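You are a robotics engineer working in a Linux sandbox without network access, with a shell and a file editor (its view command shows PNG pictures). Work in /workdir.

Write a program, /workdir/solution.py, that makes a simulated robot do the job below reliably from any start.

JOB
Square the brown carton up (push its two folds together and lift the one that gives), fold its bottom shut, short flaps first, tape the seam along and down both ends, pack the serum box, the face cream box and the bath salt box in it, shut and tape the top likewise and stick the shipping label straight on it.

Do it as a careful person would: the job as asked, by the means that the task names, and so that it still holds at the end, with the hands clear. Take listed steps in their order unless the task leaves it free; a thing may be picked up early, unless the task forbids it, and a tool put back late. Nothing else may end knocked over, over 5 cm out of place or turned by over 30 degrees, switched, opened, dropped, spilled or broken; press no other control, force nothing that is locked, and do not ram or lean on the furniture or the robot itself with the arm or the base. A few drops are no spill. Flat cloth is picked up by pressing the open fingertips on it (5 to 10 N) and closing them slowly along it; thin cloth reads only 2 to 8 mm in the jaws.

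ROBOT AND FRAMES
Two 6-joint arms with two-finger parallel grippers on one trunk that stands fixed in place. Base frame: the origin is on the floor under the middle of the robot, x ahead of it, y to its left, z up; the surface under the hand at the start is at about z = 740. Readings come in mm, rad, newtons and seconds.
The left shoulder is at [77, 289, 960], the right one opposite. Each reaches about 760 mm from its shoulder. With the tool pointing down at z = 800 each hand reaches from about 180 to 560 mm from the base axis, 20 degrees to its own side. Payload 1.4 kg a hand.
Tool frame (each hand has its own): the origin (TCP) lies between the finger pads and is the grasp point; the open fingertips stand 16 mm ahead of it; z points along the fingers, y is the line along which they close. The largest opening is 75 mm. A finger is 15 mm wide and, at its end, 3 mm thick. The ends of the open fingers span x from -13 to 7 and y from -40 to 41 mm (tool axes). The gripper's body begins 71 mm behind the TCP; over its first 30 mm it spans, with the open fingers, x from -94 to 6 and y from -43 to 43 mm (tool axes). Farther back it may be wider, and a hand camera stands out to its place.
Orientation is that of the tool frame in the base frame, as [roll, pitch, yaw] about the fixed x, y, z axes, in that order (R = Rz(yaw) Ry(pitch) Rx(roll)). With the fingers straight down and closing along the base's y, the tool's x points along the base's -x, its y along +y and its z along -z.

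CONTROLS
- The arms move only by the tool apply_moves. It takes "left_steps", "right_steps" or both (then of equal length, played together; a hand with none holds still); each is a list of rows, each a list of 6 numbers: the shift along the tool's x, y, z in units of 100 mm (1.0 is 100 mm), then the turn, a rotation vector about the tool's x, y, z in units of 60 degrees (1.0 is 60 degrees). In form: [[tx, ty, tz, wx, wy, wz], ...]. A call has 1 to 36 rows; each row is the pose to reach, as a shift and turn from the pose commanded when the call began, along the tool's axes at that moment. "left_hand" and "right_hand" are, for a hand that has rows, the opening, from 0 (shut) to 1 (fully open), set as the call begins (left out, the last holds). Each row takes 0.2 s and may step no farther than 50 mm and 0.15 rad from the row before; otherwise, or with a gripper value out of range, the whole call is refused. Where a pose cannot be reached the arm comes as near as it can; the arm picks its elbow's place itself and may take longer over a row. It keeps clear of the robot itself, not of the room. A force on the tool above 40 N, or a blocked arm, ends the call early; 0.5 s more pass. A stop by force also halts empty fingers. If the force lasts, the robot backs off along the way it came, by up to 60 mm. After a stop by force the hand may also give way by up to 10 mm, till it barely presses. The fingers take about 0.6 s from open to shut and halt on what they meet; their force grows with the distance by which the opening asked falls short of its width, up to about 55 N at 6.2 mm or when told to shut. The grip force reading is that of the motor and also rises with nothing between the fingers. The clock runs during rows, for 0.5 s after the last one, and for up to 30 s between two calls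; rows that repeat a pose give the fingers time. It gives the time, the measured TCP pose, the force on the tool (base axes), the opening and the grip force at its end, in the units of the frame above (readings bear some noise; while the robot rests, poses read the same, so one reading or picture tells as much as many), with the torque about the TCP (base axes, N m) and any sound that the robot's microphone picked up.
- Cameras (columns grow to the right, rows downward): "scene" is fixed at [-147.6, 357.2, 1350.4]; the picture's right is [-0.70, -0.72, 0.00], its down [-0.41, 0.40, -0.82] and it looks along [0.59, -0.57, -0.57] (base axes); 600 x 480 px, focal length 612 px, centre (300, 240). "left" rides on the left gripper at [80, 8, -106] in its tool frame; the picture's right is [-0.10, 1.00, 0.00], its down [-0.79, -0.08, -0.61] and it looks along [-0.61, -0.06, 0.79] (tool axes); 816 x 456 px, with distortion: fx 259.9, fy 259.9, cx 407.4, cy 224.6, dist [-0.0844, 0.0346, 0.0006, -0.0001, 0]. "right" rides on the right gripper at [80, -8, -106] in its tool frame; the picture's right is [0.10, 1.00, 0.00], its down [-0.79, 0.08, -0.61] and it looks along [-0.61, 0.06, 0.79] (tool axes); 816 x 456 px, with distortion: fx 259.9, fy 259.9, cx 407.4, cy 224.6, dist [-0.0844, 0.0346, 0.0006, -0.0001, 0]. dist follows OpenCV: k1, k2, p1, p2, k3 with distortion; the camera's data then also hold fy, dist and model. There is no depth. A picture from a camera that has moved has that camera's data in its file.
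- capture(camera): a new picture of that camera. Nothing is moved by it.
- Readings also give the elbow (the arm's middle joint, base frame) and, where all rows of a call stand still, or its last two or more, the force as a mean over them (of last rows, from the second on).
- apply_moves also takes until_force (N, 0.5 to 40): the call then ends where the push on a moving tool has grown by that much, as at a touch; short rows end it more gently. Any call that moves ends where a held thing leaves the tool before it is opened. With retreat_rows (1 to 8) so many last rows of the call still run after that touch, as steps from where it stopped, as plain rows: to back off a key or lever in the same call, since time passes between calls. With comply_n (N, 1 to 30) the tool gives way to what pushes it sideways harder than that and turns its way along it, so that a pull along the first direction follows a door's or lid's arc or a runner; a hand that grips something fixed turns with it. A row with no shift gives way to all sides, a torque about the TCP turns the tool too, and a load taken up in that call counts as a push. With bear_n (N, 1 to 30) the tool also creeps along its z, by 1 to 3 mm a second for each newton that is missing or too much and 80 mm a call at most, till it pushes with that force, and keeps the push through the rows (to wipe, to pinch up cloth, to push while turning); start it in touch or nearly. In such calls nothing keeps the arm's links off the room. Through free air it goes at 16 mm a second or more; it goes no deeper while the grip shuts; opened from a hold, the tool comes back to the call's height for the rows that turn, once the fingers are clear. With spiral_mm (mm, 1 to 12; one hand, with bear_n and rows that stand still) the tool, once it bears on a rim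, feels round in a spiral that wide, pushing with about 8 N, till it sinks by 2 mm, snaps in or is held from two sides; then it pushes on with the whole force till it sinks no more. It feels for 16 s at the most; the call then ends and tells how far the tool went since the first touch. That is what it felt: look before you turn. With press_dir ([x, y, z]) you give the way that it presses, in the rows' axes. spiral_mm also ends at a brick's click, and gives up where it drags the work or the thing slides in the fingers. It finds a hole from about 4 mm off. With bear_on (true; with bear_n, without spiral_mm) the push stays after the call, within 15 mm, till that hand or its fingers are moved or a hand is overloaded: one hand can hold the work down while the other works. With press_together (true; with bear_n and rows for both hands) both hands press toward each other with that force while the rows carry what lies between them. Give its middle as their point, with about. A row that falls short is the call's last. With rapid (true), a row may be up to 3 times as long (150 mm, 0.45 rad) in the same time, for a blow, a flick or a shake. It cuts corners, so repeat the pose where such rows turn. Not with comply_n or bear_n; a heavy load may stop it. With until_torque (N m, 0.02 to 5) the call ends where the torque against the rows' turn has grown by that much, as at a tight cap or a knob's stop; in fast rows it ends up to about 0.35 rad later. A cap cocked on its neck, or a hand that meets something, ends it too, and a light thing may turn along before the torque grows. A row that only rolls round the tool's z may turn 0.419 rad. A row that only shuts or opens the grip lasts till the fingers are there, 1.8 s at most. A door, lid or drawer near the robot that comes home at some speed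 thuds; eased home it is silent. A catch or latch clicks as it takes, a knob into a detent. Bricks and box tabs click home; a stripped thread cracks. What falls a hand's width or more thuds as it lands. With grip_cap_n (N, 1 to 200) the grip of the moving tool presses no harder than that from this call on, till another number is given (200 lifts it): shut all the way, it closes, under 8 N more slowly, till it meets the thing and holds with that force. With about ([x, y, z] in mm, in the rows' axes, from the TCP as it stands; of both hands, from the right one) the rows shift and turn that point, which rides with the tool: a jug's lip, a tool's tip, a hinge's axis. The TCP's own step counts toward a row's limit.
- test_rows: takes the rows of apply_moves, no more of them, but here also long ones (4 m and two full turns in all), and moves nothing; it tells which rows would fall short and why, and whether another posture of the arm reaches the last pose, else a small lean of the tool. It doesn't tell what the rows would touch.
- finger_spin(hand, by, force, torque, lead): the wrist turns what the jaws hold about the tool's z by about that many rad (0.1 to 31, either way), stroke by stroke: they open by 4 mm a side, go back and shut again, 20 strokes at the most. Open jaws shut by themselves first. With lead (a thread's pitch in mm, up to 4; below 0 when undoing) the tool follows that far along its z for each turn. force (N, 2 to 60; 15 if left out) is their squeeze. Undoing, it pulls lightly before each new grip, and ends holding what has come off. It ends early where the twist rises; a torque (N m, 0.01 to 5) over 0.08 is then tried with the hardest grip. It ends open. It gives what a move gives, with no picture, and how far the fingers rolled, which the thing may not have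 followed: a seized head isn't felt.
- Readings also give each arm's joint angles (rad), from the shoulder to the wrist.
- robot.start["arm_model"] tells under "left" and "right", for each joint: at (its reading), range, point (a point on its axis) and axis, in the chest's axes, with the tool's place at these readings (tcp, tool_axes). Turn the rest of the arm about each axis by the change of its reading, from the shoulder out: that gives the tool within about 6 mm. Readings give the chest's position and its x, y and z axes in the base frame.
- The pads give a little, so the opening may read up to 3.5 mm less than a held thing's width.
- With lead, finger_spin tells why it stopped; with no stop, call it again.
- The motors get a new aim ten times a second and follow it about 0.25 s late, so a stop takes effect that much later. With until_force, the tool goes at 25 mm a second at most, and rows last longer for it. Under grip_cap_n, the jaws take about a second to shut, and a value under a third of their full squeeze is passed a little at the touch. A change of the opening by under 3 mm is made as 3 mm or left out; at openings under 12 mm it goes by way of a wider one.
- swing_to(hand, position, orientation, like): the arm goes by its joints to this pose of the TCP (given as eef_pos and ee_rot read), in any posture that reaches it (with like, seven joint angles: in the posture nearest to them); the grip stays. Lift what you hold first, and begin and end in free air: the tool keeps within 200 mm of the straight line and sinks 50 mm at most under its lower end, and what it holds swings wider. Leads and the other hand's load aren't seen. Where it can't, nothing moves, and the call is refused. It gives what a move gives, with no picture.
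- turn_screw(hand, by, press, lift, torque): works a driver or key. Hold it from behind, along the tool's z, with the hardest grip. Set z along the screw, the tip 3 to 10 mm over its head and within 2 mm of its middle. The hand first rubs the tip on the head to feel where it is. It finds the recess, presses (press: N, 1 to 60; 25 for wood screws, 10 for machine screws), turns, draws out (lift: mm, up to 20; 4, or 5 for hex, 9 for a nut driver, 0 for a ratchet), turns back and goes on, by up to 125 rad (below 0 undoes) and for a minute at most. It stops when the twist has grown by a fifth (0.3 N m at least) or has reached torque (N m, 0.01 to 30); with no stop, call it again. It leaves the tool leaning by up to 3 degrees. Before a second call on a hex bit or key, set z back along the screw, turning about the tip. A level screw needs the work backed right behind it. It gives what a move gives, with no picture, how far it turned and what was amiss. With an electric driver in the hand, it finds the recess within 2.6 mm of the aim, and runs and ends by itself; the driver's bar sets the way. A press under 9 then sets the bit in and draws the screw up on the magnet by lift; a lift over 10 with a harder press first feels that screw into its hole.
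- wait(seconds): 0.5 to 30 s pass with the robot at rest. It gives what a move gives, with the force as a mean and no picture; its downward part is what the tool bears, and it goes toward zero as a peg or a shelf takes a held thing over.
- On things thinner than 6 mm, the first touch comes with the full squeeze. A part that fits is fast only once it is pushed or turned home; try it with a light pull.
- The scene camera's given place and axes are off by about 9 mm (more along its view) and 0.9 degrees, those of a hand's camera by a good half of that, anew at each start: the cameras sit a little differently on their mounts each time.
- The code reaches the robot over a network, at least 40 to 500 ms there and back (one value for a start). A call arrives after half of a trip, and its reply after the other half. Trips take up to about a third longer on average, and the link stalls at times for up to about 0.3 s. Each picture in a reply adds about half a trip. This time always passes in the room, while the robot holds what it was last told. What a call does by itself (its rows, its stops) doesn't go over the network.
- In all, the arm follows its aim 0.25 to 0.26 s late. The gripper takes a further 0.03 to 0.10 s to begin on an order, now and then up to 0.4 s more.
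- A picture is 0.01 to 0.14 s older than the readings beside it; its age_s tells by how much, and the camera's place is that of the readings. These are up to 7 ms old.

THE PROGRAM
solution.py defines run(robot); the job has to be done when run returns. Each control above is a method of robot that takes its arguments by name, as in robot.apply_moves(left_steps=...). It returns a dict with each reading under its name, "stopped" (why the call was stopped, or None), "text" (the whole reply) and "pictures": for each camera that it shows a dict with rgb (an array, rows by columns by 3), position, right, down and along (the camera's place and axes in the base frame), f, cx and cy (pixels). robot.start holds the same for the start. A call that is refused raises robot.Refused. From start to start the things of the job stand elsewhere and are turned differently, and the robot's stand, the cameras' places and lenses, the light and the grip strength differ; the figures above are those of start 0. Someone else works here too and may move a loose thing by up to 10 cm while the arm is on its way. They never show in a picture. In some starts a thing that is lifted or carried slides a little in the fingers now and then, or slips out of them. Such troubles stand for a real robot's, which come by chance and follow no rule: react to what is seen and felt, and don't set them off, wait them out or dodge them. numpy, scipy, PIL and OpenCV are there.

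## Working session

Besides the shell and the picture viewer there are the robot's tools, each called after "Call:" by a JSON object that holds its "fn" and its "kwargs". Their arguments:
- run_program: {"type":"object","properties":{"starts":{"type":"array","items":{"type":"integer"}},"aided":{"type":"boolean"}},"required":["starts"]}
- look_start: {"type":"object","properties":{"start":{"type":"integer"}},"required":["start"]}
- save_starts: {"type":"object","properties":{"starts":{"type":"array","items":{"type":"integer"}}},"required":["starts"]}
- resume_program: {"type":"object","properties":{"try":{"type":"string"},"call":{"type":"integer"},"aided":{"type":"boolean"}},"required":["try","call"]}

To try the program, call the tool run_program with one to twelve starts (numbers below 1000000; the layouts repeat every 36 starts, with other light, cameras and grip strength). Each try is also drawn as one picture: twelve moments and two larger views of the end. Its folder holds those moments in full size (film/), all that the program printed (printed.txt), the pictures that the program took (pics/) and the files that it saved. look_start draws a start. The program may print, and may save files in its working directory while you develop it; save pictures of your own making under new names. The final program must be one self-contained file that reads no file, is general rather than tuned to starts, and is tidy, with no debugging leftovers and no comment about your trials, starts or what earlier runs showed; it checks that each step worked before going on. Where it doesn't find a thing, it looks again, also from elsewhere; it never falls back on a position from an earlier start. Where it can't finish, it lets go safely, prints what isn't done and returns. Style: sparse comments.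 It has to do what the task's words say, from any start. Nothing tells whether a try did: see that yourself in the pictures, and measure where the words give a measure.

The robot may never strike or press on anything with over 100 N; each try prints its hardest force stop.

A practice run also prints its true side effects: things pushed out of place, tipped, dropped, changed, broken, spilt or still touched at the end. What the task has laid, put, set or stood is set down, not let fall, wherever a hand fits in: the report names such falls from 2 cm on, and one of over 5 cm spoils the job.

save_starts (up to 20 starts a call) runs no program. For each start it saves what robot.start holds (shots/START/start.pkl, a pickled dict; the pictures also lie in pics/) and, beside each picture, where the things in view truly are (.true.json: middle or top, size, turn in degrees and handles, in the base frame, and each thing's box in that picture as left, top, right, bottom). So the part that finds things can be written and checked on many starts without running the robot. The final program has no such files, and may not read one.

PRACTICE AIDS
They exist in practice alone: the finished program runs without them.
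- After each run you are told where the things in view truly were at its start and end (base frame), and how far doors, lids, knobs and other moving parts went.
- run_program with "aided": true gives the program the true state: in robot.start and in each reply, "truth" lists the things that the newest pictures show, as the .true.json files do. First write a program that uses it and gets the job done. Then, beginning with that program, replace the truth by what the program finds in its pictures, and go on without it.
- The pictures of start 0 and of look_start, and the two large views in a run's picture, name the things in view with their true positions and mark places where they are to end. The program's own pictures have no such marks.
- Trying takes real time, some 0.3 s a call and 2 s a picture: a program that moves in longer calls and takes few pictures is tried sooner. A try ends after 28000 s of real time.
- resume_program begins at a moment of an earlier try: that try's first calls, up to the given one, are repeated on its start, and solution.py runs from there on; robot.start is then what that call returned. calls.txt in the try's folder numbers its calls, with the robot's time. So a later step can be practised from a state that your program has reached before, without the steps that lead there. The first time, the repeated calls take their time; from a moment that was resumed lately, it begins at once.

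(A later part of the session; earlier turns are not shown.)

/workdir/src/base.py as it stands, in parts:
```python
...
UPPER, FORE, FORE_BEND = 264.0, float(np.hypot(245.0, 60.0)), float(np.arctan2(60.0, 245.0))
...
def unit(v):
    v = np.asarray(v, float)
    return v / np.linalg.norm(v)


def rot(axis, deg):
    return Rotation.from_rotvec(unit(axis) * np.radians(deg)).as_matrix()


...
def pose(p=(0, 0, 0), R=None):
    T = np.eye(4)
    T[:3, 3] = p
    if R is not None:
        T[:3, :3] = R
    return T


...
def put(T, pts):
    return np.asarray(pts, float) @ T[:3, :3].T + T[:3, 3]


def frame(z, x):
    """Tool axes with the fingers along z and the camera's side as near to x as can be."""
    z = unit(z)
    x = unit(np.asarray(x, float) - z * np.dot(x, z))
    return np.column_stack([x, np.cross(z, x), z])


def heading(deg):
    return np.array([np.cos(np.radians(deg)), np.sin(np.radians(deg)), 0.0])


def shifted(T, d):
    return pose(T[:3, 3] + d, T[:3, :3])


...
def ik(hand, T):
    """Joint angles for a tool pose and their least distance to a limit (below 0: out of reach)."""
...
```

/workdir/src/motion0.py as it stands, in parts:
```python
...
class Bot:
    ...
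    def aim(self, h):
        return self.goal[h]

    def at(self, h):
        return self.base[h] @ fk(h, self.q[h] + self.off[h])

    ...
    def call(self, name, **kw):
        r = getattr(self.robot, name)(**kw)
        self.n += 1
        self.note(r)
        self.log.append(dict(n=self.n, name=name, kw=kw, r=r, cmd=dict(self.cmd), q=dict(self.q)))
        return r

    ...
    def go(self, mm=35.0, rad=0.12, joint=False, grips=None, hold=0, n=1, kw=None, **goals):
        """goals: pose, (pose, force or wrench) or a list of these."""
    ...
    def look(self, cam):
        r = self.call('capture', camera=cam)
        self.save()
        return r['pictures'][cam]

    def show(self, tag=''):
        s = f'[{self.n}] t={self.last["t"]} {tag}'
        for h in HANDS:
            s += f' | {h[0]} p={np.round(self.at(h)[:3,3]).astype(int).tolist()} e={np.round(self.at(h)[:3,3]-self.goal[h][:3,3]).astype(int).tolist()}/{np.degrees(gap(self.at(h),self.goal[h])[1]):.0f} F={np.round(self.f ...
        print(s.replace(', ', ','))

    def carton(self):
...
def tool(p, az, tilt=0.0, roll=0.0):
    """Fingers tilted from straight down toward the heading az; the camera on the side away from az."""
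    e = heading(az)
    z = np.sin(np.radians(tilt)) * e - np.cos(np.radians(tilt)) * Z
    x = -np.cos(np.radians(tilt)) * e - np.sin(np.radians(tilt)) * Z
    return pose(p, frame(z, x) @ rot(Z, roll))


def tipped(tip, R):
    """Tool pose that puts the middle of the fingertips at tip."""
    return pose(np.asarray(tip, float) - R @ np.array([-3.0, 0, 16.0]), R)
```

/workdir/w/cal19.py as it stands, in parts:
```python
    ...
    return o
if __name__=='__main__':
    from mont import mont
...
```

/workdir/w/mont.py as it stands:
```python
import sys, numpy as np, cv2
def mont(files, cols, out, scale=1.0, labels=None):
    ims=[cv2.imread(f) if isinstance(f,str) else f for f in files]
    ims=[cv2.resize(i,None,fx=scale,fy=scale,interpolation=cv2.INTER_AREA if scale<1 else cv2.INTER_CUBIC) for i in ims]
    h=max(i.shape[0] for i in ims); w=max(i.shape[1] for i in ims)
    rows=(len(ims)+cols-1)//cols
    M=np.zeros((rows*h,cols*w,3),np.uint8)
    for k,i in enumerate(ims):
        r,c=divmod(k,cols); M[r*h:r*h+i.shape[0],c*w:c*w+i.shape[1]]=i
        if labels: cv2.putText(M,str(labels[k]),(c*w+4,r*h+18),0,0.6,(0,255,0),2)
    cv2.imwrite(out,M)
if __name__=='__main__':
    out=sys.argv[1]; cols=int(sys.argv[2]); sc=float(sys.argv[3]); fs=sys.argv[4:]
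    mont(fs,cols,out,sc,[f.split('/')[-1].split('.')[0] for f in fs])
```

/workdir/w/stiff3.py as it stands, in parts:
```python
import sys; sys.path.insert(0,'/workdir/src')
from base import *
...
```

Call:
{"fn": "resume_program", "kwargs": {"try": "009_start19", "call": 20, "aided": true}}

```text
start 19: the program ran to its end; ended at 44 s after 10 calls; force stops 0; side effects: carton left is still touched; carton back is still touched; gift bath is still touched; picture: runs/011_start19/film.png
truly, at the start (base frame, mm): brown carton middle [385.0, -148.0, 742.0], turned -75.0 degrees; serum box middle [257.0, 189.0, 759.0], turned 96.0 degrees; brown carton inside top [342.0, -159.0, 818.0], turned -75.0 degrees; face cream box middle [382.0, 232.0, 760.0], turned -85.0 degrees; bath salt box middle [360.0, 64.0, 756.0], turned 33.0 degrees; shipping label middle [539.0, 130.0, 815.0], turned -88.0 degrees; brown carton left bottom flap middle [294.0, -136.0, 748.0], turned to 0.0 degrees (shut 90.0, open 0.0); brown carton front bottom flap middle [299.0, -171.0, 742.0], turned to 0.0 degrees (shut 90.0, open 0.0); brown carton left wall middle [375.0, -114.0, 748.0], turned to 2.0 degrees (shut 90.0, open 0.0); brown carton left top flap middle [457.0, -91.0, 748.0], turned to 0.0 degrees (shut 90.0, open 0.0); brown carton back bottom flap middle [339.0, -316.0, 751.0], turned to 0.0 degrees (shut 90.0, open 0.0); brown carton front top flap middle [470.0, -124.0, 742.0], turned to 0.0 degrees (shut 90.0, open 0.0); brown carton back wall middle [424.0, -292.0, 751.0], turned to 178.0 degrees (shut 90.0, open 0.0); brown carton right bottom flap middle [352.0, -348.0, 744.0], turned to -0.0 degrees (shut 90.0, open 0.0); brown carton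 back top flap middle [510.0, -269.0, 751.0], turned to 0.0 degrees (shut 90.0, open 0.0); red tape gun middle [435.0, -466.0, 769.0], turned 4.0 degrees
truly, at the end (base frame, mm): brown carton middle [379.0, -124.0, 753.0], turned -76.0 degrees; serum box middle [257.0, 189.0, 759.0], turned 96.0 degrees; brown carton inside top [334.0, -128.0, 830.0], turned -76.0 degrees; face cream box middle [382.0, 232.0, 760.0], turned -85.0 degrees; bath salt box middle [361.0, 64.0, 756.0], turned 32.0 degrees; shipping label middle [539.0, 130.0, 815.0], turned -88.0 degrees; brown carton right wall middle [424.0, -303.0, 775.0], turned to 2.0 degrees (shut 90.0, open 0.0); brown carton left wall middle [370.0, -90.0, 756.0], turned to 2.0 degrees (shut 90.0, open 0.0); brown carton back wall middle [416.0, -268.0, 778.0], turned to 178.0 degrees (shut 90.0, open 0.0); brown carton right bottom flap middle [342.0, -323.0, 775.0], turned to -0.0 degrees (shut 90.0, open 0.0); brown carton left bottom flap middle [288.0, -111.0, 756.0], turned to 0.0 degrees (shut 90.0, open 0.0); brown carton left top flap middle [453.0, -69.0, 756.0], turned to 0.0 degrees (shut 90.0, open 0.0); brown carton back bottom flap middle [329.0, -290.0, 778.0], turned to 0.0 degrees (shut 90.0, open 0.0); brown carton back top flap middle [502.0, -246.0, 778.0], turned to 0.0 degrees (shut 90.0, open 0.0); brown carton front bottom flap middle [293.0, -146.0, 753.0], turned to 0.0 degrees (shut 90.0, open 0.0); brown carton front top flap middle [465.0, -103.0, 753.0], turned to 0.4 degrees (shut 90.0, open 0.0)
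truly, parts that move: brown carton left bottom flap turns from 90 (shut) to 0 (open) degrees: 0 at the start, 0 to 0 on the way, 0 at the end; brown carton front bottom flap turns from 90 (shut) to 0 (open) degrees: 0 at the start, 0 to 0 on the way, 0 at the end; brown carton left wall turns from 90 (shut) to 0 (open) degrees: 2 at the start, 2 to 2 on the way, 2 at the end; brown carton left top flap turns from 90 (shut) to 0 (open) degrees: 0 at the start, 0 to 0 on the way, 0 at the end; brown carton back bottom flap turns from 90 (shut) to 0 (open) degrees: 0 at the start, 0 to 0 on the way, 0 at the end; brown carton front top flap turns from 90 (shut) to 0 (open) degrees: 0 at the start, 0 to 0.4 on the way, 0.4 at the end; brown carton back wall turns from 90 (shut) to 0 (open) degrees: 178 at the start, 178 to 178 on the way, 178 at the end; brown carton right bottom flap turns from 90 (shut) to 0 (open) degrees: -0 at the start, -0 to -0 on the way, -0 at the end
[21] t=33.8 down | l p=[345,-9,755] e=[1,-2,3]/0 F=[0,2,6] W=[0,-1,-4] o=0.0 | r p=[447,-398,760] e=[-2,-2,2]/0 F=[0,1,2] W=[0,0,-1] o=0.0
[22] t=35.5 touch | l p=[346,-9,756] e=[2,-2,3]/0 F=[-1,2,7] W=[0,-1,-5] o=0.0 | r p=[439,-377,756] e=[-4,0,-2]/1 F=[8,-6,-1] W=[-1,5,1] o=0.0
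[23] t=36.7 (10,0) | l p=[345,-12,758] e=[-1,-2,2]/0 F=[-6,10,4] W=[2,-9,-3] o=0.0 | r p=[438,-375,756] e=[-1,2,0]/1 F=[6,-11,-1] W=[-3,9,0] o=0.0
[24] t=37.9 (10,10) | l p=[345,-11,757] e=[-1,-2,2]/0 F=[-6,12,5] W=[2,-9,-3] o=0.0 | r p=[438,-376,763] e=[-1,2,-3]/1 F=[1,-8,-2] W=[-3,9,2] o=0.0
[25] t=39.2 (10,20) | l p=[345,-11,758] e=[-1,-2,2]/0 F=[-5,10,4] W=[2,-9,-4] o=0.0 | r p=[437,-376,775] e=[-2,2,-1]/1 F=[2,-8,-2] W=[-2,9,1] o=0.0
[26] t=40.5 (15,20) | l p=[346,-13,758] e=[0,-3,2]/0 F=[-2,13,4] W=[4,-14,-3] o=0.0 | r p=[437,-373,780] e=[-2,4,4]/1 F=[6,-14,-1] W=[-3,13,-1] o=0.0
[27] t=41.7 (20,20) | l p=[346,-13,758] e=[0,-4,3]/0 F=[-6,18,3] W=[5,-19,-3] o=0.0 | r p=[438,-371,782] e=[-1,6,6]/1 F=[5,-17,0] W=[-5,18,-2] o=0.0
[28] t=43.0 (20,30) | l p=[347,-13,758] e=[1,-4,2]/0 F=[-6,18,3] W=[5,-19,-3] o=0.0 | r p=[437,-370,794] e=[-2,7,8]/1 F=[4,-16,0] W=[-5,18,-2] o=0.0
     carton [379.0, -124.0, 753.0] yaw -76.0 tilt 6 bbf=0 btf=0 bw=178 fbf=0 lbf=0 ltf=0 lw=2 rbf=-0 rtf=-0 rw=2
```

```bash
cd /workdir; python3 - <<'E'
import cv2,sys,glob
sys.path.insert(0,'w')
from mont import mont
fs=sorted(glob.glob('runs/011_start19/pics/*.png'))[-2:]; print(fs)
i=cv2.imread(fs[0]); j=cv2.resize(i[140:240,360:460],None,fx=4.8,fy=4.8,interpolation=cv2.INTER_CUBIC)
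mont([i,(255*(j/255.)**.7).astype('uint8'),cv2.imread(fs[1])],2,'w/b.png')
E
```

```text
['runs/011_start19/pics/039_left.png', 'runs/011_start19/pics/040_scene.png']
```

View /workdir/w/b.png

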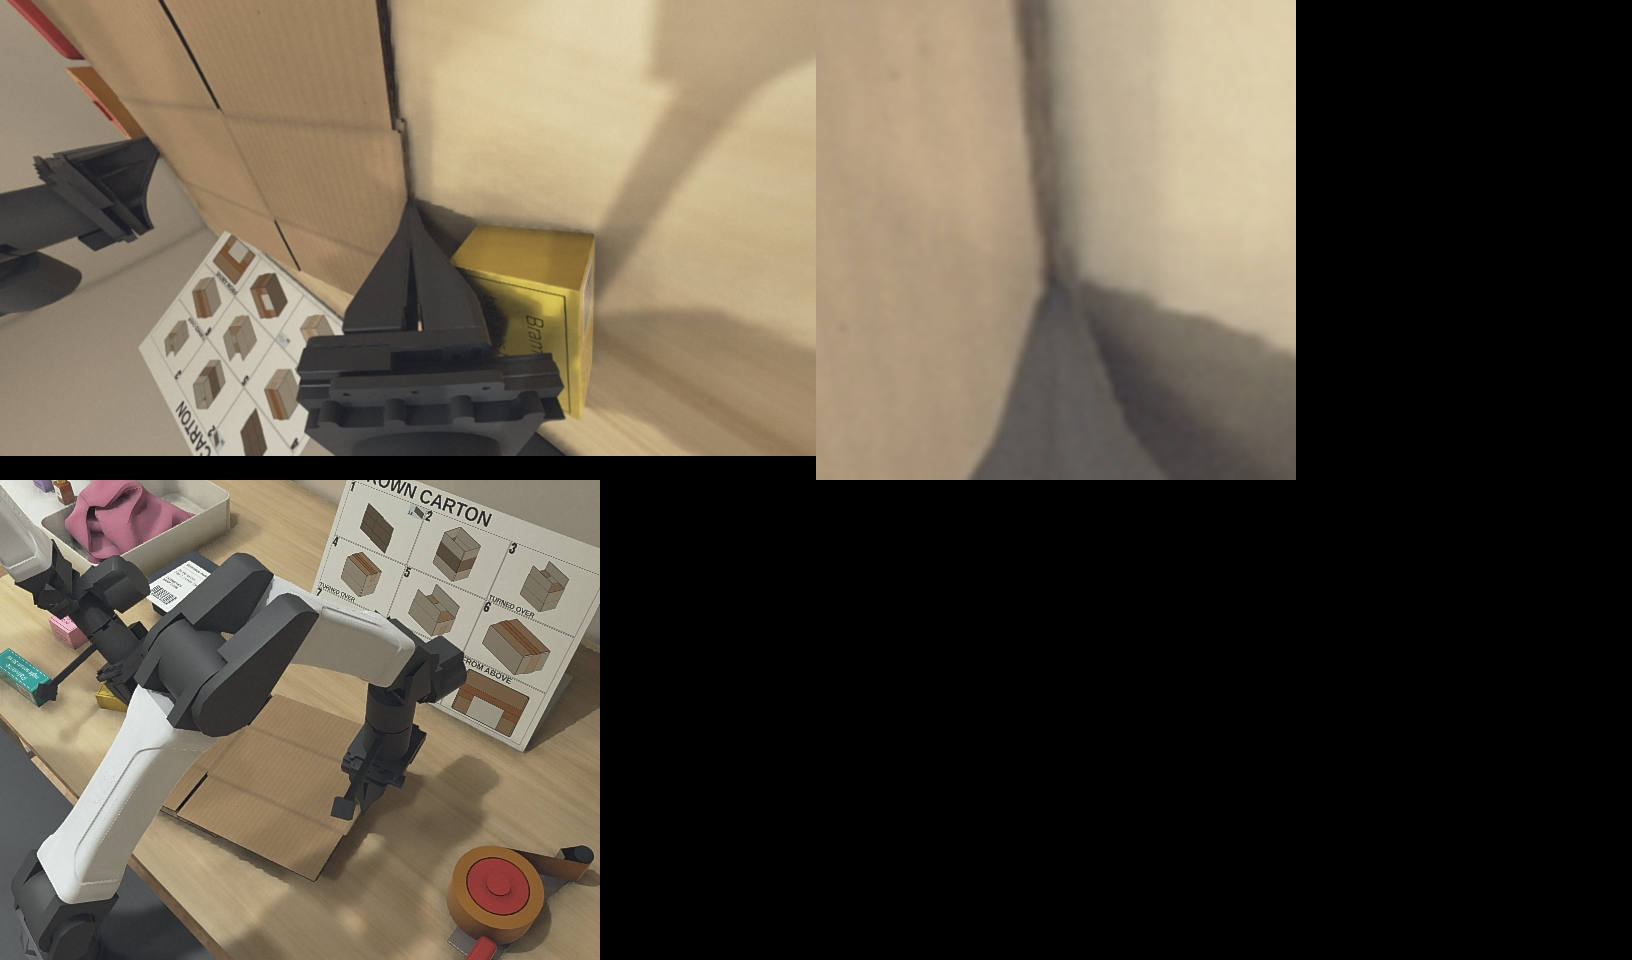

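```bash
cd /workdir; cat > solution.py <<'E'
import sys; sys.path.insert(0,'/workdir/src')
from motion0 import *
def run(robot):
    b=Bot(robot,'/workdir/runs/009_start19/state20.pkl')
    F=pose([380,-130,740],rot(Z,-75)); u=F[:3,0]; v=F[:3,1]
    a=np.radians(32); c=np.radians(0)
    RL=frame(-Z*np.cos(a)+u*np.sin(a),-v); RR=frame(-Z*np.cos(c)-u*np.sin(c),-v)
    R0=frame(-Z*np.cos(.2)+u*np.sin(.2),-v)
    L=lambda a,z,R=RL:tipped(put(F,[a,0,z]),R)
    R=lambda a,z:tipped(put(F,[a,0,z]),RR)
    b.go(left=[L(-122,20,R0),L(-122,2,R0),L(-75,2,R0),L(-80,4),(L(-78,0),-4*Z)],right=[R(320,40),R(320,2)],mm=20,hold=1); b.show('down')
    b.go(left=(L(-78,0),-4*Z),right=(R(295,2),-5*u),n=4); b.show('touch')
    def here(h): return pose(b.at(h)[:3,3],b.aim(h)[:3,:3])
    l,r=here('left'),here('right')
    for f,z in((8,10),(10,20),(15,20),(20,20),(24,20)):
        b.go(left=(l,f*u-5*Z),right=(shifted(r,z*Z),-f*u+(.5+f*z/370)*Z*(z>0)),n=2); b.show((f,z))
        if np.linalg.norm(b.at('left')[:3,3]-b.at('right')[:3,3])<350: break
    b.look('left'); b.look('scene'); b.carton()
E
```

```text
(no output)
```

Call:
{"fn": "resume_program", "kwargs": {"try": "009_start19", "call": 20, "aided": true}}

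```text
start 19: the program ran to its end; ended at 44 s after 9 calls; force stops 0; side effects: carton is still touched; carton back is still touched; picture: runs/012_start19/film.png
truly, at the start (base frame, mm): brown carton middle [385.0, -148.0, 742.0], turned -75.0 degrees; serum box middle [257.0, 189.0, 759.0], turned 96.0 degrees; brown carton inside top [342.0, -159.0, 818.0], turned -75.0 degrees; face cream box middle [382.0, 232.0, 760.0], turned -85.0 degrees; bath salt box middle [360.0, 64.0, 756.0], turned 33.0 degrees; shipping label middle [539.0, 130.0, 815.0], turned -88.0 degrees; brown carton left bottom flap middle [294.0, -136.0, 748.0], turned to 0.0 degrees (shut 90.0, open 0.0); brown carton front bottom flap middle [299.0, -171.0, 742.0], turned to 0.0 degrees (shut 90.0, open 0.0); brown carton left wall middle [375.0, -114.0, 748.0], turned to 2.0 degrees (shut 90.0, open 0.0); brown carton left top flap middle [457.0, -91.0, 748.0], turned to 0.0 degrees (shut 90.0, open 0.0); brown carton back bottom flap middle [339.0, -316.0, 751.0], turned to 0.0 degrees (shut 90.0, open 0.0); brown carton front top flap middle [470.0, -124.0, 742.0], turned to 0.0 degrees (shut 90.0, open 0.0); brown carton back wall middle [424.0, -292.0, 751.0], turned to 178.0 degrees (shut 90.0, open 0.0); brown carton right bottom flap middle [352.0, -348.0, 744.0], turned to -0.0 degrees (shut 90.0, open 0.0); brown carton back top flap middle [510.0, -269.0, 751.0], turned to 0.0 degrees (shut 90.0, open 0.0); red tape gun middle [435.0, -466.0, 769.0], turned 4.0 degrees
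truly, at the end (base frame, mm): brown carton middle [389.0, -160.0, 742.0], turned -76.0 degrees; serum box middle [257.0, 189.0, 759.0], turned 96.0 degrees; brown carton inside top [346.0, -171.0, 819.0], turned -76.0 degrees; face cream box middle [382.0, 232.0, 760.0], turned -85.0 degrees; bath salt box middle [360.0, 64.0, 756.0], turned 33.0 degrees; shipping label middle [539.0, 130.0, 815.0], turned -88.0 degrees; brown carton right wall middle [434.0, -337.0, 760.0], turned to 14.4 degrees (shut 90.0, open 0.0); brown carton left wall middle [380.0, -123.0, 764.0], turned to 14.4 degrees (shut 90.0, open 0.0); brown carton back wall middle [425.0, -300.0, 783.0], turned to 165.6 degrees (shut 90.0, open 0.0); brown carton left bottom flap middle [297.0, -144.0, 764.0], turned to -0.0 degrees (shut 90.0, open 0.0); brown carton right bottom flap middle [352.0, -358.0, 760.0], turned to -0.0 degrees (shut 90.0, open 0.0); brown carton left top flap middle [462.0, -102.0, 764.0], turned to -0.0 degrees (shut 90.0, open 0.0); brown carton back bottom flap middle [339.0, -322.0, 783.0], turned to -0.0 degrees (shut 90.0, open 0.0); brown carton front bottom flap middle [303.0, -182.0, 742.0], turned to 0.0 degrees (shut 90.0, open 0.0); brown carton back top flap middle [511.0, -279.0, 783.0], turned to -0.0 degrees (shut 90.0, open 0.0); red tape gun middle [433.0, -577.0, 769.0], turned 4.0 degrees
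truly, parts that move: brown carton left bottom flap turns from 90 (shut) to 0 (open) degrees: 0 at the start, 0 to 0 on the way, -0 at the end; brown carton front bottom flap turns from 90 (shut) to 0 (open) degrees: 0 at the start, 0 to 0 on the way, 0 at the end; brown carton left wall turns from 90 (shut) to 0 (open) degrees: 2 at the start, 2 to 14.4 on the way, 14.4 at the end; brown carton left top flap turns from 90 (shut) to 0 (open) degrees: 0 at the start, 0 to 0 on the way, -0 at the end; brown carton back bottom flap turns from 90 (shut) to 0 (open) degrees: 0 at the start, 0 to 0 on the way, -0 at the end; brown carton front top flap turns from 90 (shut) to 0 (open) degrees: 0 at the start, 0 to 0 on the way, 0 at the end; brown carton back wall turns from 90 (shut) to 0 (open) degrees: 178 at the start, 165.6 to 178 on the way, 165.6 at the end; brown carton right bottom flap turns from 90 (shut) to 0 (open) degrees: -0 at the start, -0 to -0 on the way, -0 at the end
[21] t=34.8 down | l p=[354,-45,753] e=[-1,2,0]/1 F=[1,1,6] W=[0,-2,-5] o=0.0 | r p=[458,-441,760] e=[-2,-2,2]/0 F=[0,1,1] W=[0,0,0] o=0.0
[22] t=36.5 touch | l p=[354,-45,753] e=[-1,2,0]/1 F=[0,0,6] W=[1,-1,-5] o=0.0 | r p=[449,-413,756] e=[-4,3,-2]/1 F=[1,-6,0] W=[-1,4,1] o=0.0
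[23] t=37.7 (8,10) | l p=[353,-47,755] e=[-1,-2,1]/1 F=[0,7,7] W=[2,-8,-5] o=0.0 | r p=[447,-412,766] e=[-3,1,0]/1 F=[8,-11,-2] W=[-2,7,1] o=0.0
[24] t=39.0 (10,20) | l p=[353,-48,755] e=[0,-2,2]/1 F=[-3,9,6] W=[3,-9,-5] o=0.0 | r p=[447,-410,775] e=[-2,3,0]/1 F=[0,-8,-3] W=[-3,9,1] o=0.0
[25] t=40.2 (15,20) | l p=[353,-49,755] e=[-1,-3,2]/1 F=[-1,11,6] W=[4,-13,-5] o=0.0 | r p=[447,-408,778] e=[-2,5,2]/1 F=[3,-14,0] W=[-4,13,0] o=0.0
[26] t=41.4 (20,20) | l p=[354,-50,756] e=[0,-4,3]/1 F=[-6,19,6] W=[5,-18,-5] o=0.0 | r p=[447,-406,782] e=[-2,6,6]/1 F=[6,-19,-2] W=[-5,18,-1] o=0.0
[27] t=42.7 (24,20) | l p=[354,-51,757] e=[0,-6,4]/2 F=[-3,19,6] W=[6,-22,-4] o=0.0 | r p=[446,-402,787] e=[-3,11,11]/2 F=[7,-21,2] W=[-6,21,-3] o=0.0
     carton [389.0, -160.0, 742.0] yaw -76.0 tilt 0 bbf=-0 btf=-0 bw=166 fbf=0 lbf=-0 ltf=-0 lw=14 rbf=-0 rtf=-0 rw=14
```

```bash
cd /workdir; ls runs/012_start19/film; cat runs/012_start19/calls.txt | tail -12
```

```text
00_29s.png
01_29s.png
02_35s.png
03_35s.png
04_35s.png
05_40s.png
06_40s.png
07_43s.png
08_43s.png
09_43s.png
10_44s.png
11_44s.png
18 27.7 s apply_moves
19 29.1 s apply_moves
20 31.6 s apply_moves
21 34.8 s apply_moves
22 36.5 s apply_moves
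23 37.7 s apply_moves
24 39.0 s apply_moves
25 40.2 s apply_moves
26 41.4 s apply_moves
27 42.7 s apply_moves
28 43.0 s capture
29 43.5 s capture
```

View /workdir/runs/012_start19/film.png

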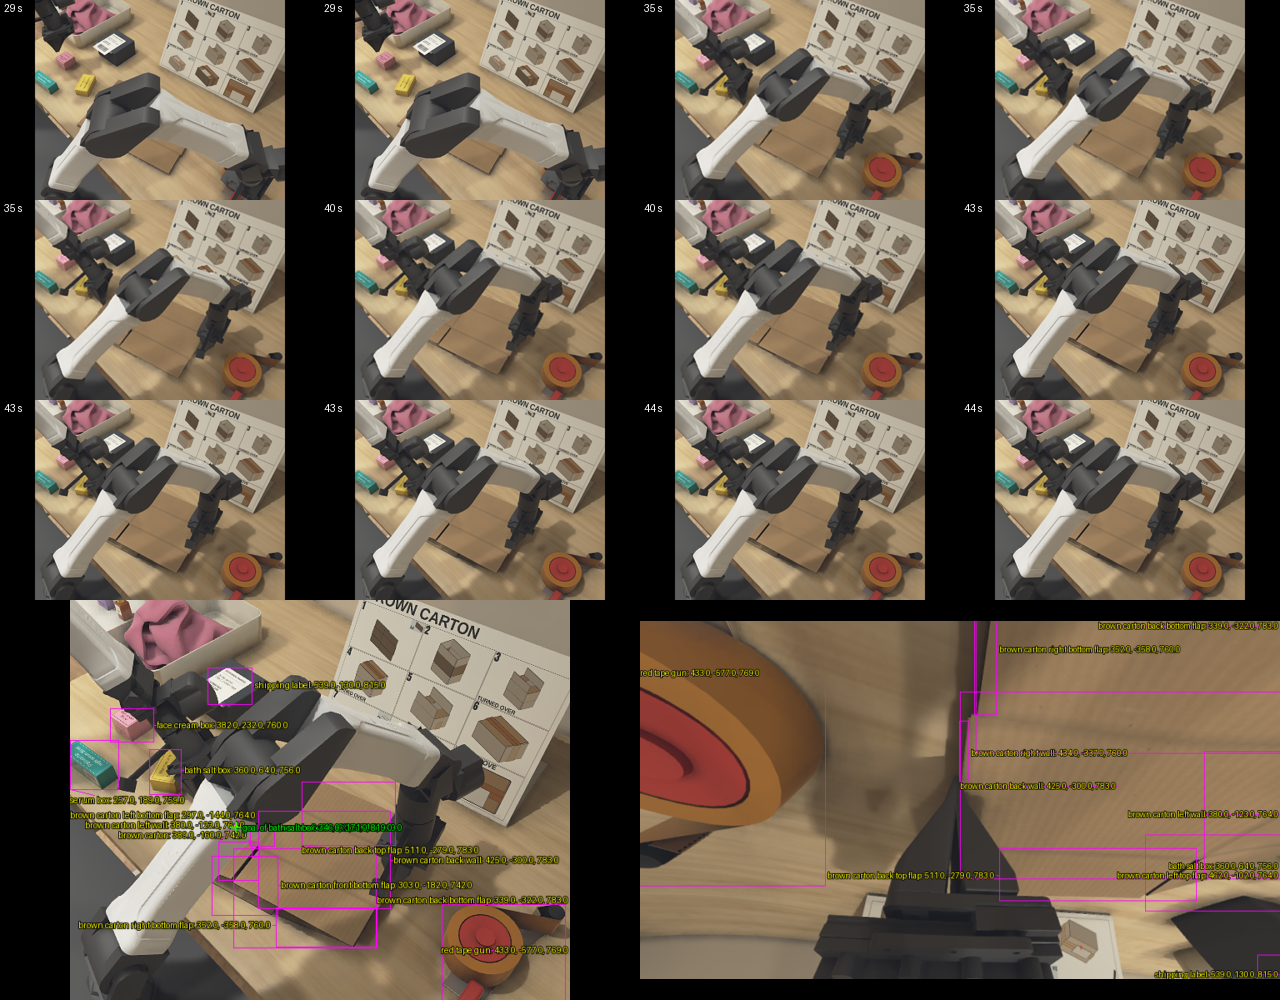

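```bash
cd /workdir; python3 - <<'E'
import cv2,sys,glob
sys.path.insert(0,'w')
from mont import mont
ims=[]
for f in ('03_35s','05_40s','07_43s'):
    i=cv2.imread(f'runs/012_start19/film/{f}.png'); print(i.shape)
    ims.append(cv2.resize(i[280:430,170:420],None,fx=2,fy=2,interpolation=cv2.INTER_CUBIC))
mont(ims,3,'w/b.png')
E
```

```text
(400, 640, 3)
(400, 640, 3)
(400, 640, 3)
```

View /workdir/w/b.png

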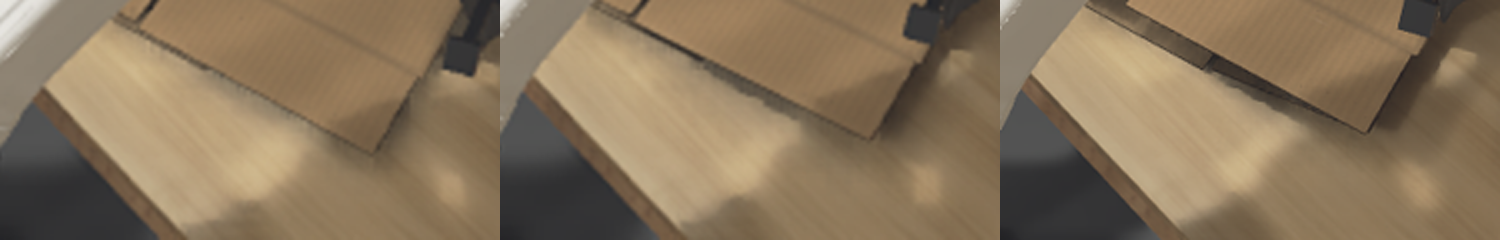

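```bash
cd /workdir
cat > solution.py <<'E'
import sys; sys.path.insert(0,'/workdir/src')
from motion0 import *
def run(robot):
    b=Bot(robot,'/workdir/runs/012_start19/state27.pkl')
    F=pose([389,-160,740],rot(Z,-76)); u=F[:3,0]; v=F[:3,1]
    l=b.aim('left'); RR=b.aim('right')[:3,:3]
    def C(a,d=0):
        a=np.radians(a); return tipped(put(F,[110+150*np.cos(a)+5+d,0,3.5+150*np.sin(a)-6]),RR)
    def W(a,f):
        a=np.radians(a); return -f*unit(u*(220+150*np.cos(a))+Z*150*np.sin(a))
    b.go(left=(l,4*u-4*Z),right=(C(13),W(13,4)),n=4); b.show('eased')
    b.go(left=(l,2*u-4*Z),right=[(C(a),W(a,3)) for a in range(20,91,10)],hold=1); b.show('90')
    b.look('right'); b.carton()
    b.go(right=C(90,50)); b.look('right'); b.carton()
    b.go(right=[C(90),(C(100),W(100,1)),(C(110),W(110,1))],hold=1); b.show('110')
    b.look('right'); b.carton()
    b.go(right=[C(100),C(90),C(90,40)]); b.look('right'); b.carton()
    b.call('wait',seconds=3);  b.look('scene'); b.carton()
E
```

```text
(no output)
```

Call:
{"fn": "resume_program", "kwargs": {"try": "012_start19", "call": 27, "aided": true}}

```text
start 19: the program ran to its end; ended at 58 s after 11 calls; force stops 0; side effects: carton back is still touched; carton left is still touched; picture: runs/013_start19/film.png
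truly, at the start (base frame, mm): brown carton middle [385.0, -148.0, 742.0], turned -75.0 degrees; serum box middle [257.0, 189.0, 759.0], turned 96.0 degrees; brown carton inside top [342.0, -159.0, 818.0], turned -75.0 degrees; face cream box middle [382.0, 232.0, 760.0], turned -85.0 degrees; bath salt box middle [360.0, 64.0, 756.0], turned 33.0 degrees; shipping label middle [539.0, 130.0, 815.0], turned -88.0 degrees; brown carton left bottom flap middle [294.0, -136.0, 748.0], turned to 0.0 degrees (shut 90.0, open 0.0); brown carton front bottom flap middle [299.0, -171.0, 742.0], turned to 0.0 degrees (shut 90.0, open 0.0); brown carton left wall middle [375.0, -114.0, 748.0], turned to 2.0 degrees (shut 90.0, open 0.0); brown carton left top flap middle [457.0, -91.0, 748.0], turned to 0.0 degrees (shut 90.0, open 0.0); brown carton back bottom flap middle [339.0, -316.0, 751.0], turned to 0.0 degrees (shut 90.0, open 0.0); brown carton front top flap middle [470.0, -124.0, 742.0], turned to 0.0 degrees (shut 90.0, open 0.0); brown carton back wall middle [424.0, -292.0, 751.0], turned to 178.0 degrees (shut 90.0, open 0.0); brown carton right bottom flap middle [352.0, -348.0, 744.0], turned to -0.0 degrees (shut 90.0, open 0.0); brown carton back top flap middle [510.0, -269.0, 751.0], turned to 0.0 degrees (shut 90.0, open 0.0); red tape gun middle [435.0, -466.0, 769.0], turned 4.0 degrees
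truly, at the end (base frame, mm): brown carton middle [391.0, -161.0, 742.0], turned -75.0 degrees; serum box middle [257.0, 189.0, 759.0], turned 96.0 degrees; brown carton inside top [348.0, -172.0, 818.0], turned -75.0 degrees; face cream box middle [382.0, 232.0, 760.0], turned -85.0 degrees; bath salt box middle [360.0, 64.0, 756.0], turned 33.0 degrees; shipping label middle [539.0, 130.0, 815.0], turned -88.0 degrees; brown carton left wall middle [368.0, -75.0, 816.0], turned to 72.7 degrees (shut 90.0, open 0.0); brown carton right wall middle [425.0, -291.0, 815.0], turned to 72.7 degrees (shut 90.0, open 0.0); brown carton left bottom flap middle [286.0, -96.0, 816.0], turned to -0.0 degrees (shut 90.0, open 0.0); brown carton back wall middle [402.0, -204.0, 889.0], turned to 107.3 degrees (shut 90.0, open 0.0); brown carton left top flap middle [451.0, -54.0, 816.0], turned to 1.3 degrees (shut 90.0, open 0.0); brown carton right bottom flap middle [342.0, -312.0, 815.0], turned to -0.0 degrees (shut 90.0, open 0.0); brown carton right top flap middle [507.0, -270.0, 815.0], turned to -0.0 degrees (shut 90.0, open 0.0); brown carton back bottom flap middle [316.0, -227.0, 889.0], turned to -0.0 degrees (shut 90.0, open 0.0); brown carton back top flap middle [488.0, -182.0, 889.0], turned to -0.0 degrees (shut 90.0, open 0.0); brown carton front bottom flap middle [305.0, -184.0, 742.0], turned to 0.2 degrees (shut 90.0, open 0.0)
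truly, parts that move: brown carton left bottom flap turns from 90 (shut) to 0 (open) degrees: 0 at the start, 0 to 0 on the way, -0 at the end; brown carton front bottom flap turns from 90 (shut) to 0 (open) degrees: 0 at the start, 0 to 0.2 on the way, 0.2 at the end; brown carton left wall turns from 90 (shut) to 0 (open) degrees: 2 at the start, 2 to 112.1 on the way, 72.7 at the end; brown carton left top flap turns from 90 (shut) to 0 (open) degrees: 0 at the start, 0 to 4.7 on the way, 1.3 at the end; brown carton back bottom flap turns from 90 (shut) to 0 (open) degrees: 0 at the start, 0 to 0 on the way, -0 at the end; brown carton front top flap turns from 90 (shut) to 0 (open) degrees: 0 at the start, 0 to 0.7 on the way, 0.7 at the end; brown carton back wall turns from 90 (shut) to 0 (open) degrees: 178 at the start, 67.9 to 178 on the way, 107.3 at the end; brown carton right bottom flap turns from 90 (shut) to 0 (open) degrees: -0 at the start, -0 to -0 on the way, -0 at the end
[28] t=44.3 eased | l p=[353,-46,754] e=[-1,-1,0]/1 F=[0,3,4] W=[1,-3,-4] o=0.0 | r p=[449,-411,792] e=[-1,4,4]/0 F=[1,-2,-1] W=[-1,3,-2] o=0.0
[29] t=47.0 90 | l p=[353,-45,753] e=[-1,0,0]/1 F=[0,1,3] W=[1,-1,-4] o=0.0 | r p=[414,-272,900] e=[0,0,-4]/1 F=[5,0,0] W=[0,3,0] o=0.0
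     carton [390.0, -161.0, 743.0] yaw -75.0 tilt 1 bbf=-0 btf=-0 bw=88 fbf=0 lbf=-0 ltf=-0 lw=92 rbf=-0 rtf=-0 rw=92 
     carton [390.0, -161.0, 749.0] yaw -75.0 tilt 3 bbf=-0 btf=-0 bw=112 fbf=0 ftf=1 lbf=-0 ltf=-0 lw=68 rbf=-0 rw=68 
[33] t=51.0 110 | l p=[353,-46,753] e=[-1,0,0]/1 F=[0,1,3] W=[1,-1,-4] o=0.0 | r p=[403,-241,893] e=[2,-18,-1]/3 F=[4,-5,1] W=[-1,4,0] o=0.0
     carton [392.0, -178.0, 745.0] yaw -77.0 tilt 2 bbf=-0 btf=-0 bw=68 fbf=0 lbf=-0 ltf=4 lw=112 rbf=-0 rtf=-0 rw=112 
     carton [391.0, -161.0, 742.0] yaw -75.0 tilt 0 bbf=-0 btf=-0 bw=107 fbf=0 ftf=1 lbf=-0 ltf=1 lw=73 rbf=-0 rw=73 
     carton [391.0, -161.0, 742.0] yaw -75.0 tilt 0 bbf=-0 btf=-0 bw=107 fbf=0 lbf=-0 ltf=1 lw=73 rbf=-0 rtf=-0 rw=73
```

```bash
cd /workdir; tail -4 runs/013_start19/calls.txt; cat > solution.py <<'E'
import sys; sys.path.insert(0,'/workdir/src')
from motion0 import *
def run(robot):
    b=Bot(robot,'/workdir/runs/013_start19/state35.pkl')
    F=pose([391,-161,740],rot(Z,-75)); u=F[:3,0]; v=F[:3,1]
    l=b.aim('left'); RR=b.aim('right')[:3,:3]
    def C(a,d=0):
        a=np.radians(a); return tipped(put(F,[110+150*np.cos(a)+5+d,0,3.5+150*np.sin(a)-6]),RR)
    def W(a,f):
        a=np.radians(a); return -f*unit(u*(220+150*np.cos(a))+Z*150*np.sin(a))
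    b.go(right=[C(70,5),C(60,10),C(50,15),C(40,20)],hold=2); b.show('off')
    b.look('right'); b.carton()
    b.call('wait',seconds=4);  b.look('right'); b.carton()
    b.go(right=[(C(a),W(a,3)) for a in range(50,91,10)],left=(l,2*u-4*Z)); 
    b.go(right=[(C(a),W(a,3)) for a in range(100,141,10)],left=[(shifted(l,-25*u+3*Z),0*u)],hold=1); b.show('140')
    b.look('right'); b.look('scene'); b.carton()
    b.go(right=[C(a,5) for a in range(130,49,-10)],hold=2); b.show('off')
    b.look('right'); b.carton()
E
```

```text
35 53.2 s apply_moves
36 53.6 s capture
37 57.6 s wait
38 57.9 s capture
```

Call:
{"fn": "resume_program", "kwargs": {"try": "013_start19", "call": 35, "aided": true}}

```text
start 19: the program ran to its end; ended at 70 s after 10 calls; force stops 0; side effects: none; picture: runs/014_start19/film.png
truly, at the start (base frame, mm): brown carton middle [385.0, -148.0, 742.0], turned -75.0 degrees; serum box middle [257.0, 189.0, 759.0], turned 96.0 degrees; brown carton inside top [342.0, -159.0, 818.0], turned -75.0 degrees; face cream box middle [382.0, 232.0, 760.0], turned -85.0 degrees; bath salt box middle [360.0, 64.0, 756.0], turned 33.0 degrees; shipping label middle [539.0, 130.0, 815.0], turned -88.0 degrees; brown carton left bottom flap middle [294.0, -136.0, 748.0], turned to 0.0 degrees (shut 90.0, open 0.0); brown carton front bottom flap middle [299.0, -171.0, 742.0], turned to 0.0 degrees (shut 90.0, open 0.0); brown carton left wall middle [375.0, -114.0, 748.0], turned to 2.0 degrees (shut 90.0, open 0.0); brown carton left top flap middle [457.0, -91.0, 748.0], turned to 0.0 degrees (shut 90.0, open 0.0); brown carton back bottom flap middle [339.0, -316.0, 751.0], turned to 0.0 degrees (shut 90.0, open 0.0); brown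 carton front top flap middle [470.0, -124.0, 742.0], turned to 0.0 degrees (shut 90.0, open 0.0); brown carton back wall middle [424.0, -292.0, 751.0], turned to 178.0 degrees (shut 90.0, open 0.0); brown carton right bottom flap middle [352.0, -348.0, 744.0], turned to -0.0 degrees (shut 90.0, open 0.0); brown carton back top flap middle [510.0, -269.0, 751.0], turned to 0.0 degrees (shut 90.0, open 0.0); red tape gun middle [435.0, -466.0, 769.0], turned 4.0 degrees
truly, at the end (base frame, mm): brown carton middle [393.0, -148.0, 742.0], turned -76.0 degrees; serum box middle [257.0, 189.0, 759.0], turned 96.0 degrees; brown carton inside top [349.0, -159.0, 818.0], turned -76.0 degrees; face cream box middle [382.0, 232.0, 760.0], turned -85.0 degrees; bath salt box middle [360.0, 64.0, 756.0], turned 33.0 degrees; brown carton left wall middle [368.0, -49.0, 818.0], turned to 82.1 degrees (shut 90.0, open 0.0); brown carton left bottom flap middle [286.0, -70.0, 818.0], turned to -0.0 degrees (shut 90.0, open 0.0); brown carton right wall middle [422.0, -267.0, 818.0], turned to 82.1 degrees (shut 90.0, open 0.0); brown carton left top flap middle [451.0, -30.0, 818.0], turned to 1.4 degrees (shut 90.0, open 0.0); brown carton right bottom flap middle [340.0, -287.0, 818.0], turned to -0.0 degrees (shut 90.0, open 0.0); brown carton right top flap middle [504.0, -246.0, 818.0], turned to -0.0 degrees (shut 90.0, open 0.0); brown carton front bottom flap middle [306.0, -169.0, 742.0], turned to 0.2 degrees (shut 90.0, open 0.0); brown carton front top flap middle [479.0, -127.0, 742.0], turned to 0.7 degrees (shut 90.0, open 0.0); brown carton back wall middle [398.0, -168.0, 894.0], turned to 97.9 degrees (shut 90.0, open 0.0); red tape gun middle [433.0, -577.0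, 769.0], turned 4.0 degrees; brown carton back bottom flap middle [311.0, -189.0, 894.0], turned to 0.0 degrees (shut 90.0, open 0.0)
truly, parts that move: brown carton left bottom flap turns from 90 (shut) to 0 (open) degrees: 0 at the start, 0 to 0 on the way, -0 at the end; brown carton front bottom flap turns from 90 (shut) to 0 (open) degrees: 0 at the start, 0 to 0.2 on the way, 0.2 at the end; brown carton left wall turns from 90 (shut) to 0 (open) degrees: 2 at the start, 2 to 135 on the way, 82.1 at the end; brown carton left top flap turns from 90 (shut) to 0 (open) degrees: 0 at the start, 0 to 4.7 on the way, 1.4 at the end; brown carton back bottom flap turns from 90 (shut) to 0 (open) degrees: 0 at the start, 0 to 0 on the way, 0 at the end; brown carton front top flap turns from 90 (shut) to 0 (open) degrees: 0 at the start, 0 to 0.7 on the way, 0.7 at the end; brown carton back wall turns from 90 (shut) to 0 (open) degrees: 178 at the start, 45 to 178 on the way, 97.9 at the end; brown carton right bottom flap turns from 90 (shut) to 0 (open) degrees: -0 at the start, -0 to -0 on the way, -0 at the end
[36] t=55.3 off | l p=[353,-46,753] e=[-1,0,0]/1 F=[-1,1,4] W=[1,-1,-4] o=0.0 | r p=[452,-407,849] e=[-1,-4,-1]/1 F=[-6,2,-1] W=[0,1,1] o=0.0
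     carton [391.0, -161.0, 742.0] yaw -75.0 tilt 0 bbf=-0 btf=-0 bw=128 fbf=0 lbf=-0 ltf=1 lw=52 rbf=-0 rw=52 gun [433.0, -577.0, 769.0] yaw 4.0 tilt 0 
     carton [391.0, -161.0, 742.0] yaw -75.0 tilt 0 bbf=-0 btf=-0 bw=128 fbf=0 lbf=-0 ltf=1 lw=52 rbf=-0 rtf=-0 rw=52 
[41] t=65.3 140 | l p=[348,-12,755] e=[0,9,-1]/2 F=[3,2,-2] W=[0,-2,-3] o=0.0 | r p=[389,-197,862] e=[0,-35,12]/7 F=[2,-8,10] W=[-1,9,-8] o=0.0
     carton [392.0, -170.0, 753.0] yaw -78.0 tilt 6 bbf=-0 btf=-0 bw=45 fbf=0 lbf=-0 ltf=2 lw=135 rbf=-0 rtf=-0 rw=135 
[44] t=69.5 off | l p=[344,-15,755] e=[-3,6,-1]/1 F=[2,-1,-2] W=[0,-1,-2] o=0.0 | r p=[446,-374,871] e=[2,-3,3]/1 F=[-6,1,-1] W=[0,0,-1] o=0.0
     carton [393.0, -148.0, 742.0] yaw -76.0 tilt 0 bbf=0 bw=98 fbf=0 ftf=1 lbf=-0 ltf=1 lw=82 rbf=-0 rtf=-0 rw=82 gun [433.0, -577.0, 769.0] yaw 4.0 tilt 0
```

```bash
cd /workdir
cat > w/gunreach.py <<'E'
import sys; sys.path.insert(0,'/workdir/src')
from motion0 import *
ROLLER=np.array([141.5,-50.5,29.])
def gun_at(p,psi,beta):
    s=heading(psi); b=np.radians(beta)
    gx=-(np.cos(b)*s+np.sin(b)*Z); gz=np.cross(Z,s); R=np.column_stack([gx,np.cross(gz,gx),gz])
    return pose(p-R@ROLLER,R)
def path(c,psi,top):
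    s=heading(psi)
    return [gun_at(np.r_[c,0]+s*a+Z*(top+z),psi,b) for a,z,b in((-126,-55,85),(-126,12,85),(0,12,60),(126,12,35),(126,-55,35),(126,-55,55))]
if __name__=='__main__':
  for top in(850,923):
    for flip in(0,180):
        for tilt in(-20,0,25,45):
            g=tool([-55,-17,22],0,tilt,flip)
            res=[]
            for psi in range(0,360,15):
                ok=[(min(ik('right',G@g)[1] for G in path(np.array([x,y]),psi,top)),x,y) for x in range(350,560,50) for y in range(-350,101,50)]
                n=sum(o[0]>.08 for o in ok)
                if n: res.append(f'{psi}:{n}{tuple(np.round(max(ok),2).tolist())}')
            print(top,flip,tilt,' '.join(res).replace('.0',''))
E
python3 w/gunreach.py
```

```text
850 0 -20 
850 0 0 
850 0 25 
850 0 45 
850 180 -20 120:1(0.14, 550, 100) 135:3(0.24, 550, 100)
850 180 0 45:2(0.13, 450, -350) 60:6(0.36, 500, -350) 75:15(0.5, 550, -350) 90:26(0.52, 550, -250) 105:32(0.56, 550, -100) 120:32(0.66, 550, 0) 135:26(0.7, 550, 100) 150:16(0.4, 500, 100) 165:4(0.16, 450, 100)
850 180 25 75:7(0.33, 500, -350) 90:17(0.52, 550, -350) 105:27(0.65, 550, -350) 120:37(0.66, 550, -200) 135:41(0.69, 500, -100) 150:26(0.64, 450, -50) 165:13(0.68, 350, 50) 180:3(0.29, 350, 50)
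850 180 45 90:3(0.3, 450, -350) 105:13(0.43, 500, -300) 120:17(0.43, 450, -300) 135:19(0.4, 400, -250) 150:14(0.41, 400, -100) 165:6(0.41, 350, -100)
923 0 -20 
923 0 0 
923 0 25 
923 0 45 
923 180 -20 60:2(0.1, 450, -300) 75:2(09, 550, -350) 90:7(0.11, 550, -350) 105:9(0.2, 550, 0) 120:15(0.3, 550, 50) 135:14(0.44, 550, 100) 150:9(0.24, 500, 100)
923 180 0 45:4(0.21, 450, -350) 60:12(0.44, 500, -350) 75:23(0.67, 550, -350) 90:30(0.72, 550, -250) 105:38(0.75, 550, -150) 120:42(0.77, 500, 0) 135:39(0.78, 400, 100) 150:28(0.62, 350, 100) 165:14(0.48, 350, 100) 180:4(0.32, 350, 100) 195:1(09, 350, 100)
923 180 25 75:3(0.28, 450, -350) 90:14(0.52, 550, -350) 105:24(0.54, 500, -300) 120:32(0.58, 500, -200) 135:31(0.58, 450, -150) 150:20(0.57, 400, -50) 165:9(0.49, 350, -50)
923 180 45 105:2(0.28, 400, -350) 120:4(0.24, 400, -250) 135:3(0.23, 400, -100) 150:4(0.23, 350, -100)
```

```bash
cd /workdir; python3 - <<'E'
import sys; sys.path.insert(0,'w')
from gunreach import *
np.set_printoptions(precision=2,suppress=True,linewidth=150)
for tilt,psi,c in((25,165,(450,-300)),(45,180,(450,-300)),(45,200,(450,-100))):
    g=tool([-55,-17,22],0,tilt,0)
    for G in path(np.array(c),psi,850):
        T=G@g; q,r=ik('right',T); print(tilt,psi,T[:3,3].round(),T[:3,2],q,round(r,2))
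E
```

```text
25 165 [ 589. -330.  994.] [ 0.27  0.87 -0.42] [-0.38  1.31  0.24  1.76  0.44  1.29] -0.22
25 165 [ 589. -330. 1061.] [ 0.27  0.87 -0.42] [-0.38  1.19  0.24  1.88  0.44  1.29] -0.39
25 165 [ 385. -275. 1049.] [ 0.44  0.82 -0.37] [-0.47  0.13  1.98  0.98  0.38  1.06] 0.34
25 165 [ 193. -224. 1002.] [ 0.57  0.79 -0.24] [-0.89 -0.27  2.68  1.53  0.36 -0.28] 0.0
25 165 [ 193. -224.  935.] [ 0.57  0.79 -0.24] [-0.89  0.05  2.82  1.08  0.36 -0.28] 0.24
25 165 [ 248. -239.  975.] [ 0.47  0.81 -0.35] [-0.65 -0.14  2.59  1.03  0.38  0.55] 0.34
45 180 [ 592. -293.  994.] [ 0.06  0.71 -0.7 ] [-0.26  1.23  0.24  1.85  0.8   1.2 ] -0.58
45 180 [ 592. -293. 1061.] [ 0.06  0.71 -0.7 ] [-0.26  1.12  0.24  1.96  0.8   1.2 ] -0.84
45 180 [ 381. -293. 1049.] [ 0.35  0.71 -0.61] [-0.47  0.16  1.75  1.25  0.66  0.87] 0.29
45 180 [ 182. -293. 1002.] [ 0.58  0.71 -0.41] [-1.22 -0.13  2.44  1.68  0.67 -0.51] -0.15
45 180 [ 182. -293.  935.] [ 0.58  0.71 -0.41] [-1.22  0.08  2.59  1.33  0.67 -0.51] 0.2
45 180 [ 239. -293.  975.] [ 0.41  0.71 -0.58] [-0.83 -0.1   2.36  1.29  0.68  0.28] 0.24
45 200 [581. -45. 994.] [-0.18  0.69 -0.7 ] [0.2  1.24 0.24 1.73 0.78 1.36] -0.81
45 200 [ 581.  -45. 1061.] [-0.18  0.69 -0.7 ] [0.2  1.14 0.24 1.83 0.78 1.36] -1.06
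45 200 [ 383. -117. 1049.] [ 0.09  0.79 -0.61] [0.09 0.17 1.74 0.98 0.68 1.21] 0.55
45 200 [ 196. -185. 1002.] [ 0.3   0.86 -0.41] [-0.39 -0.49  2.57  1.17  0.42  0.34] 0.36
45 200 [ 196. -185.  935.] [ 0.3   0.86 -0.41] [-0.39 -0.32  2.78  0.79  0.42  0.34] 0.27
45 200 [ 249. -166.  975.] [ 0.14  0.8  -0.58] [-0.12 -0.25  2.45  0.86  0.62  0.89] 0.59
```

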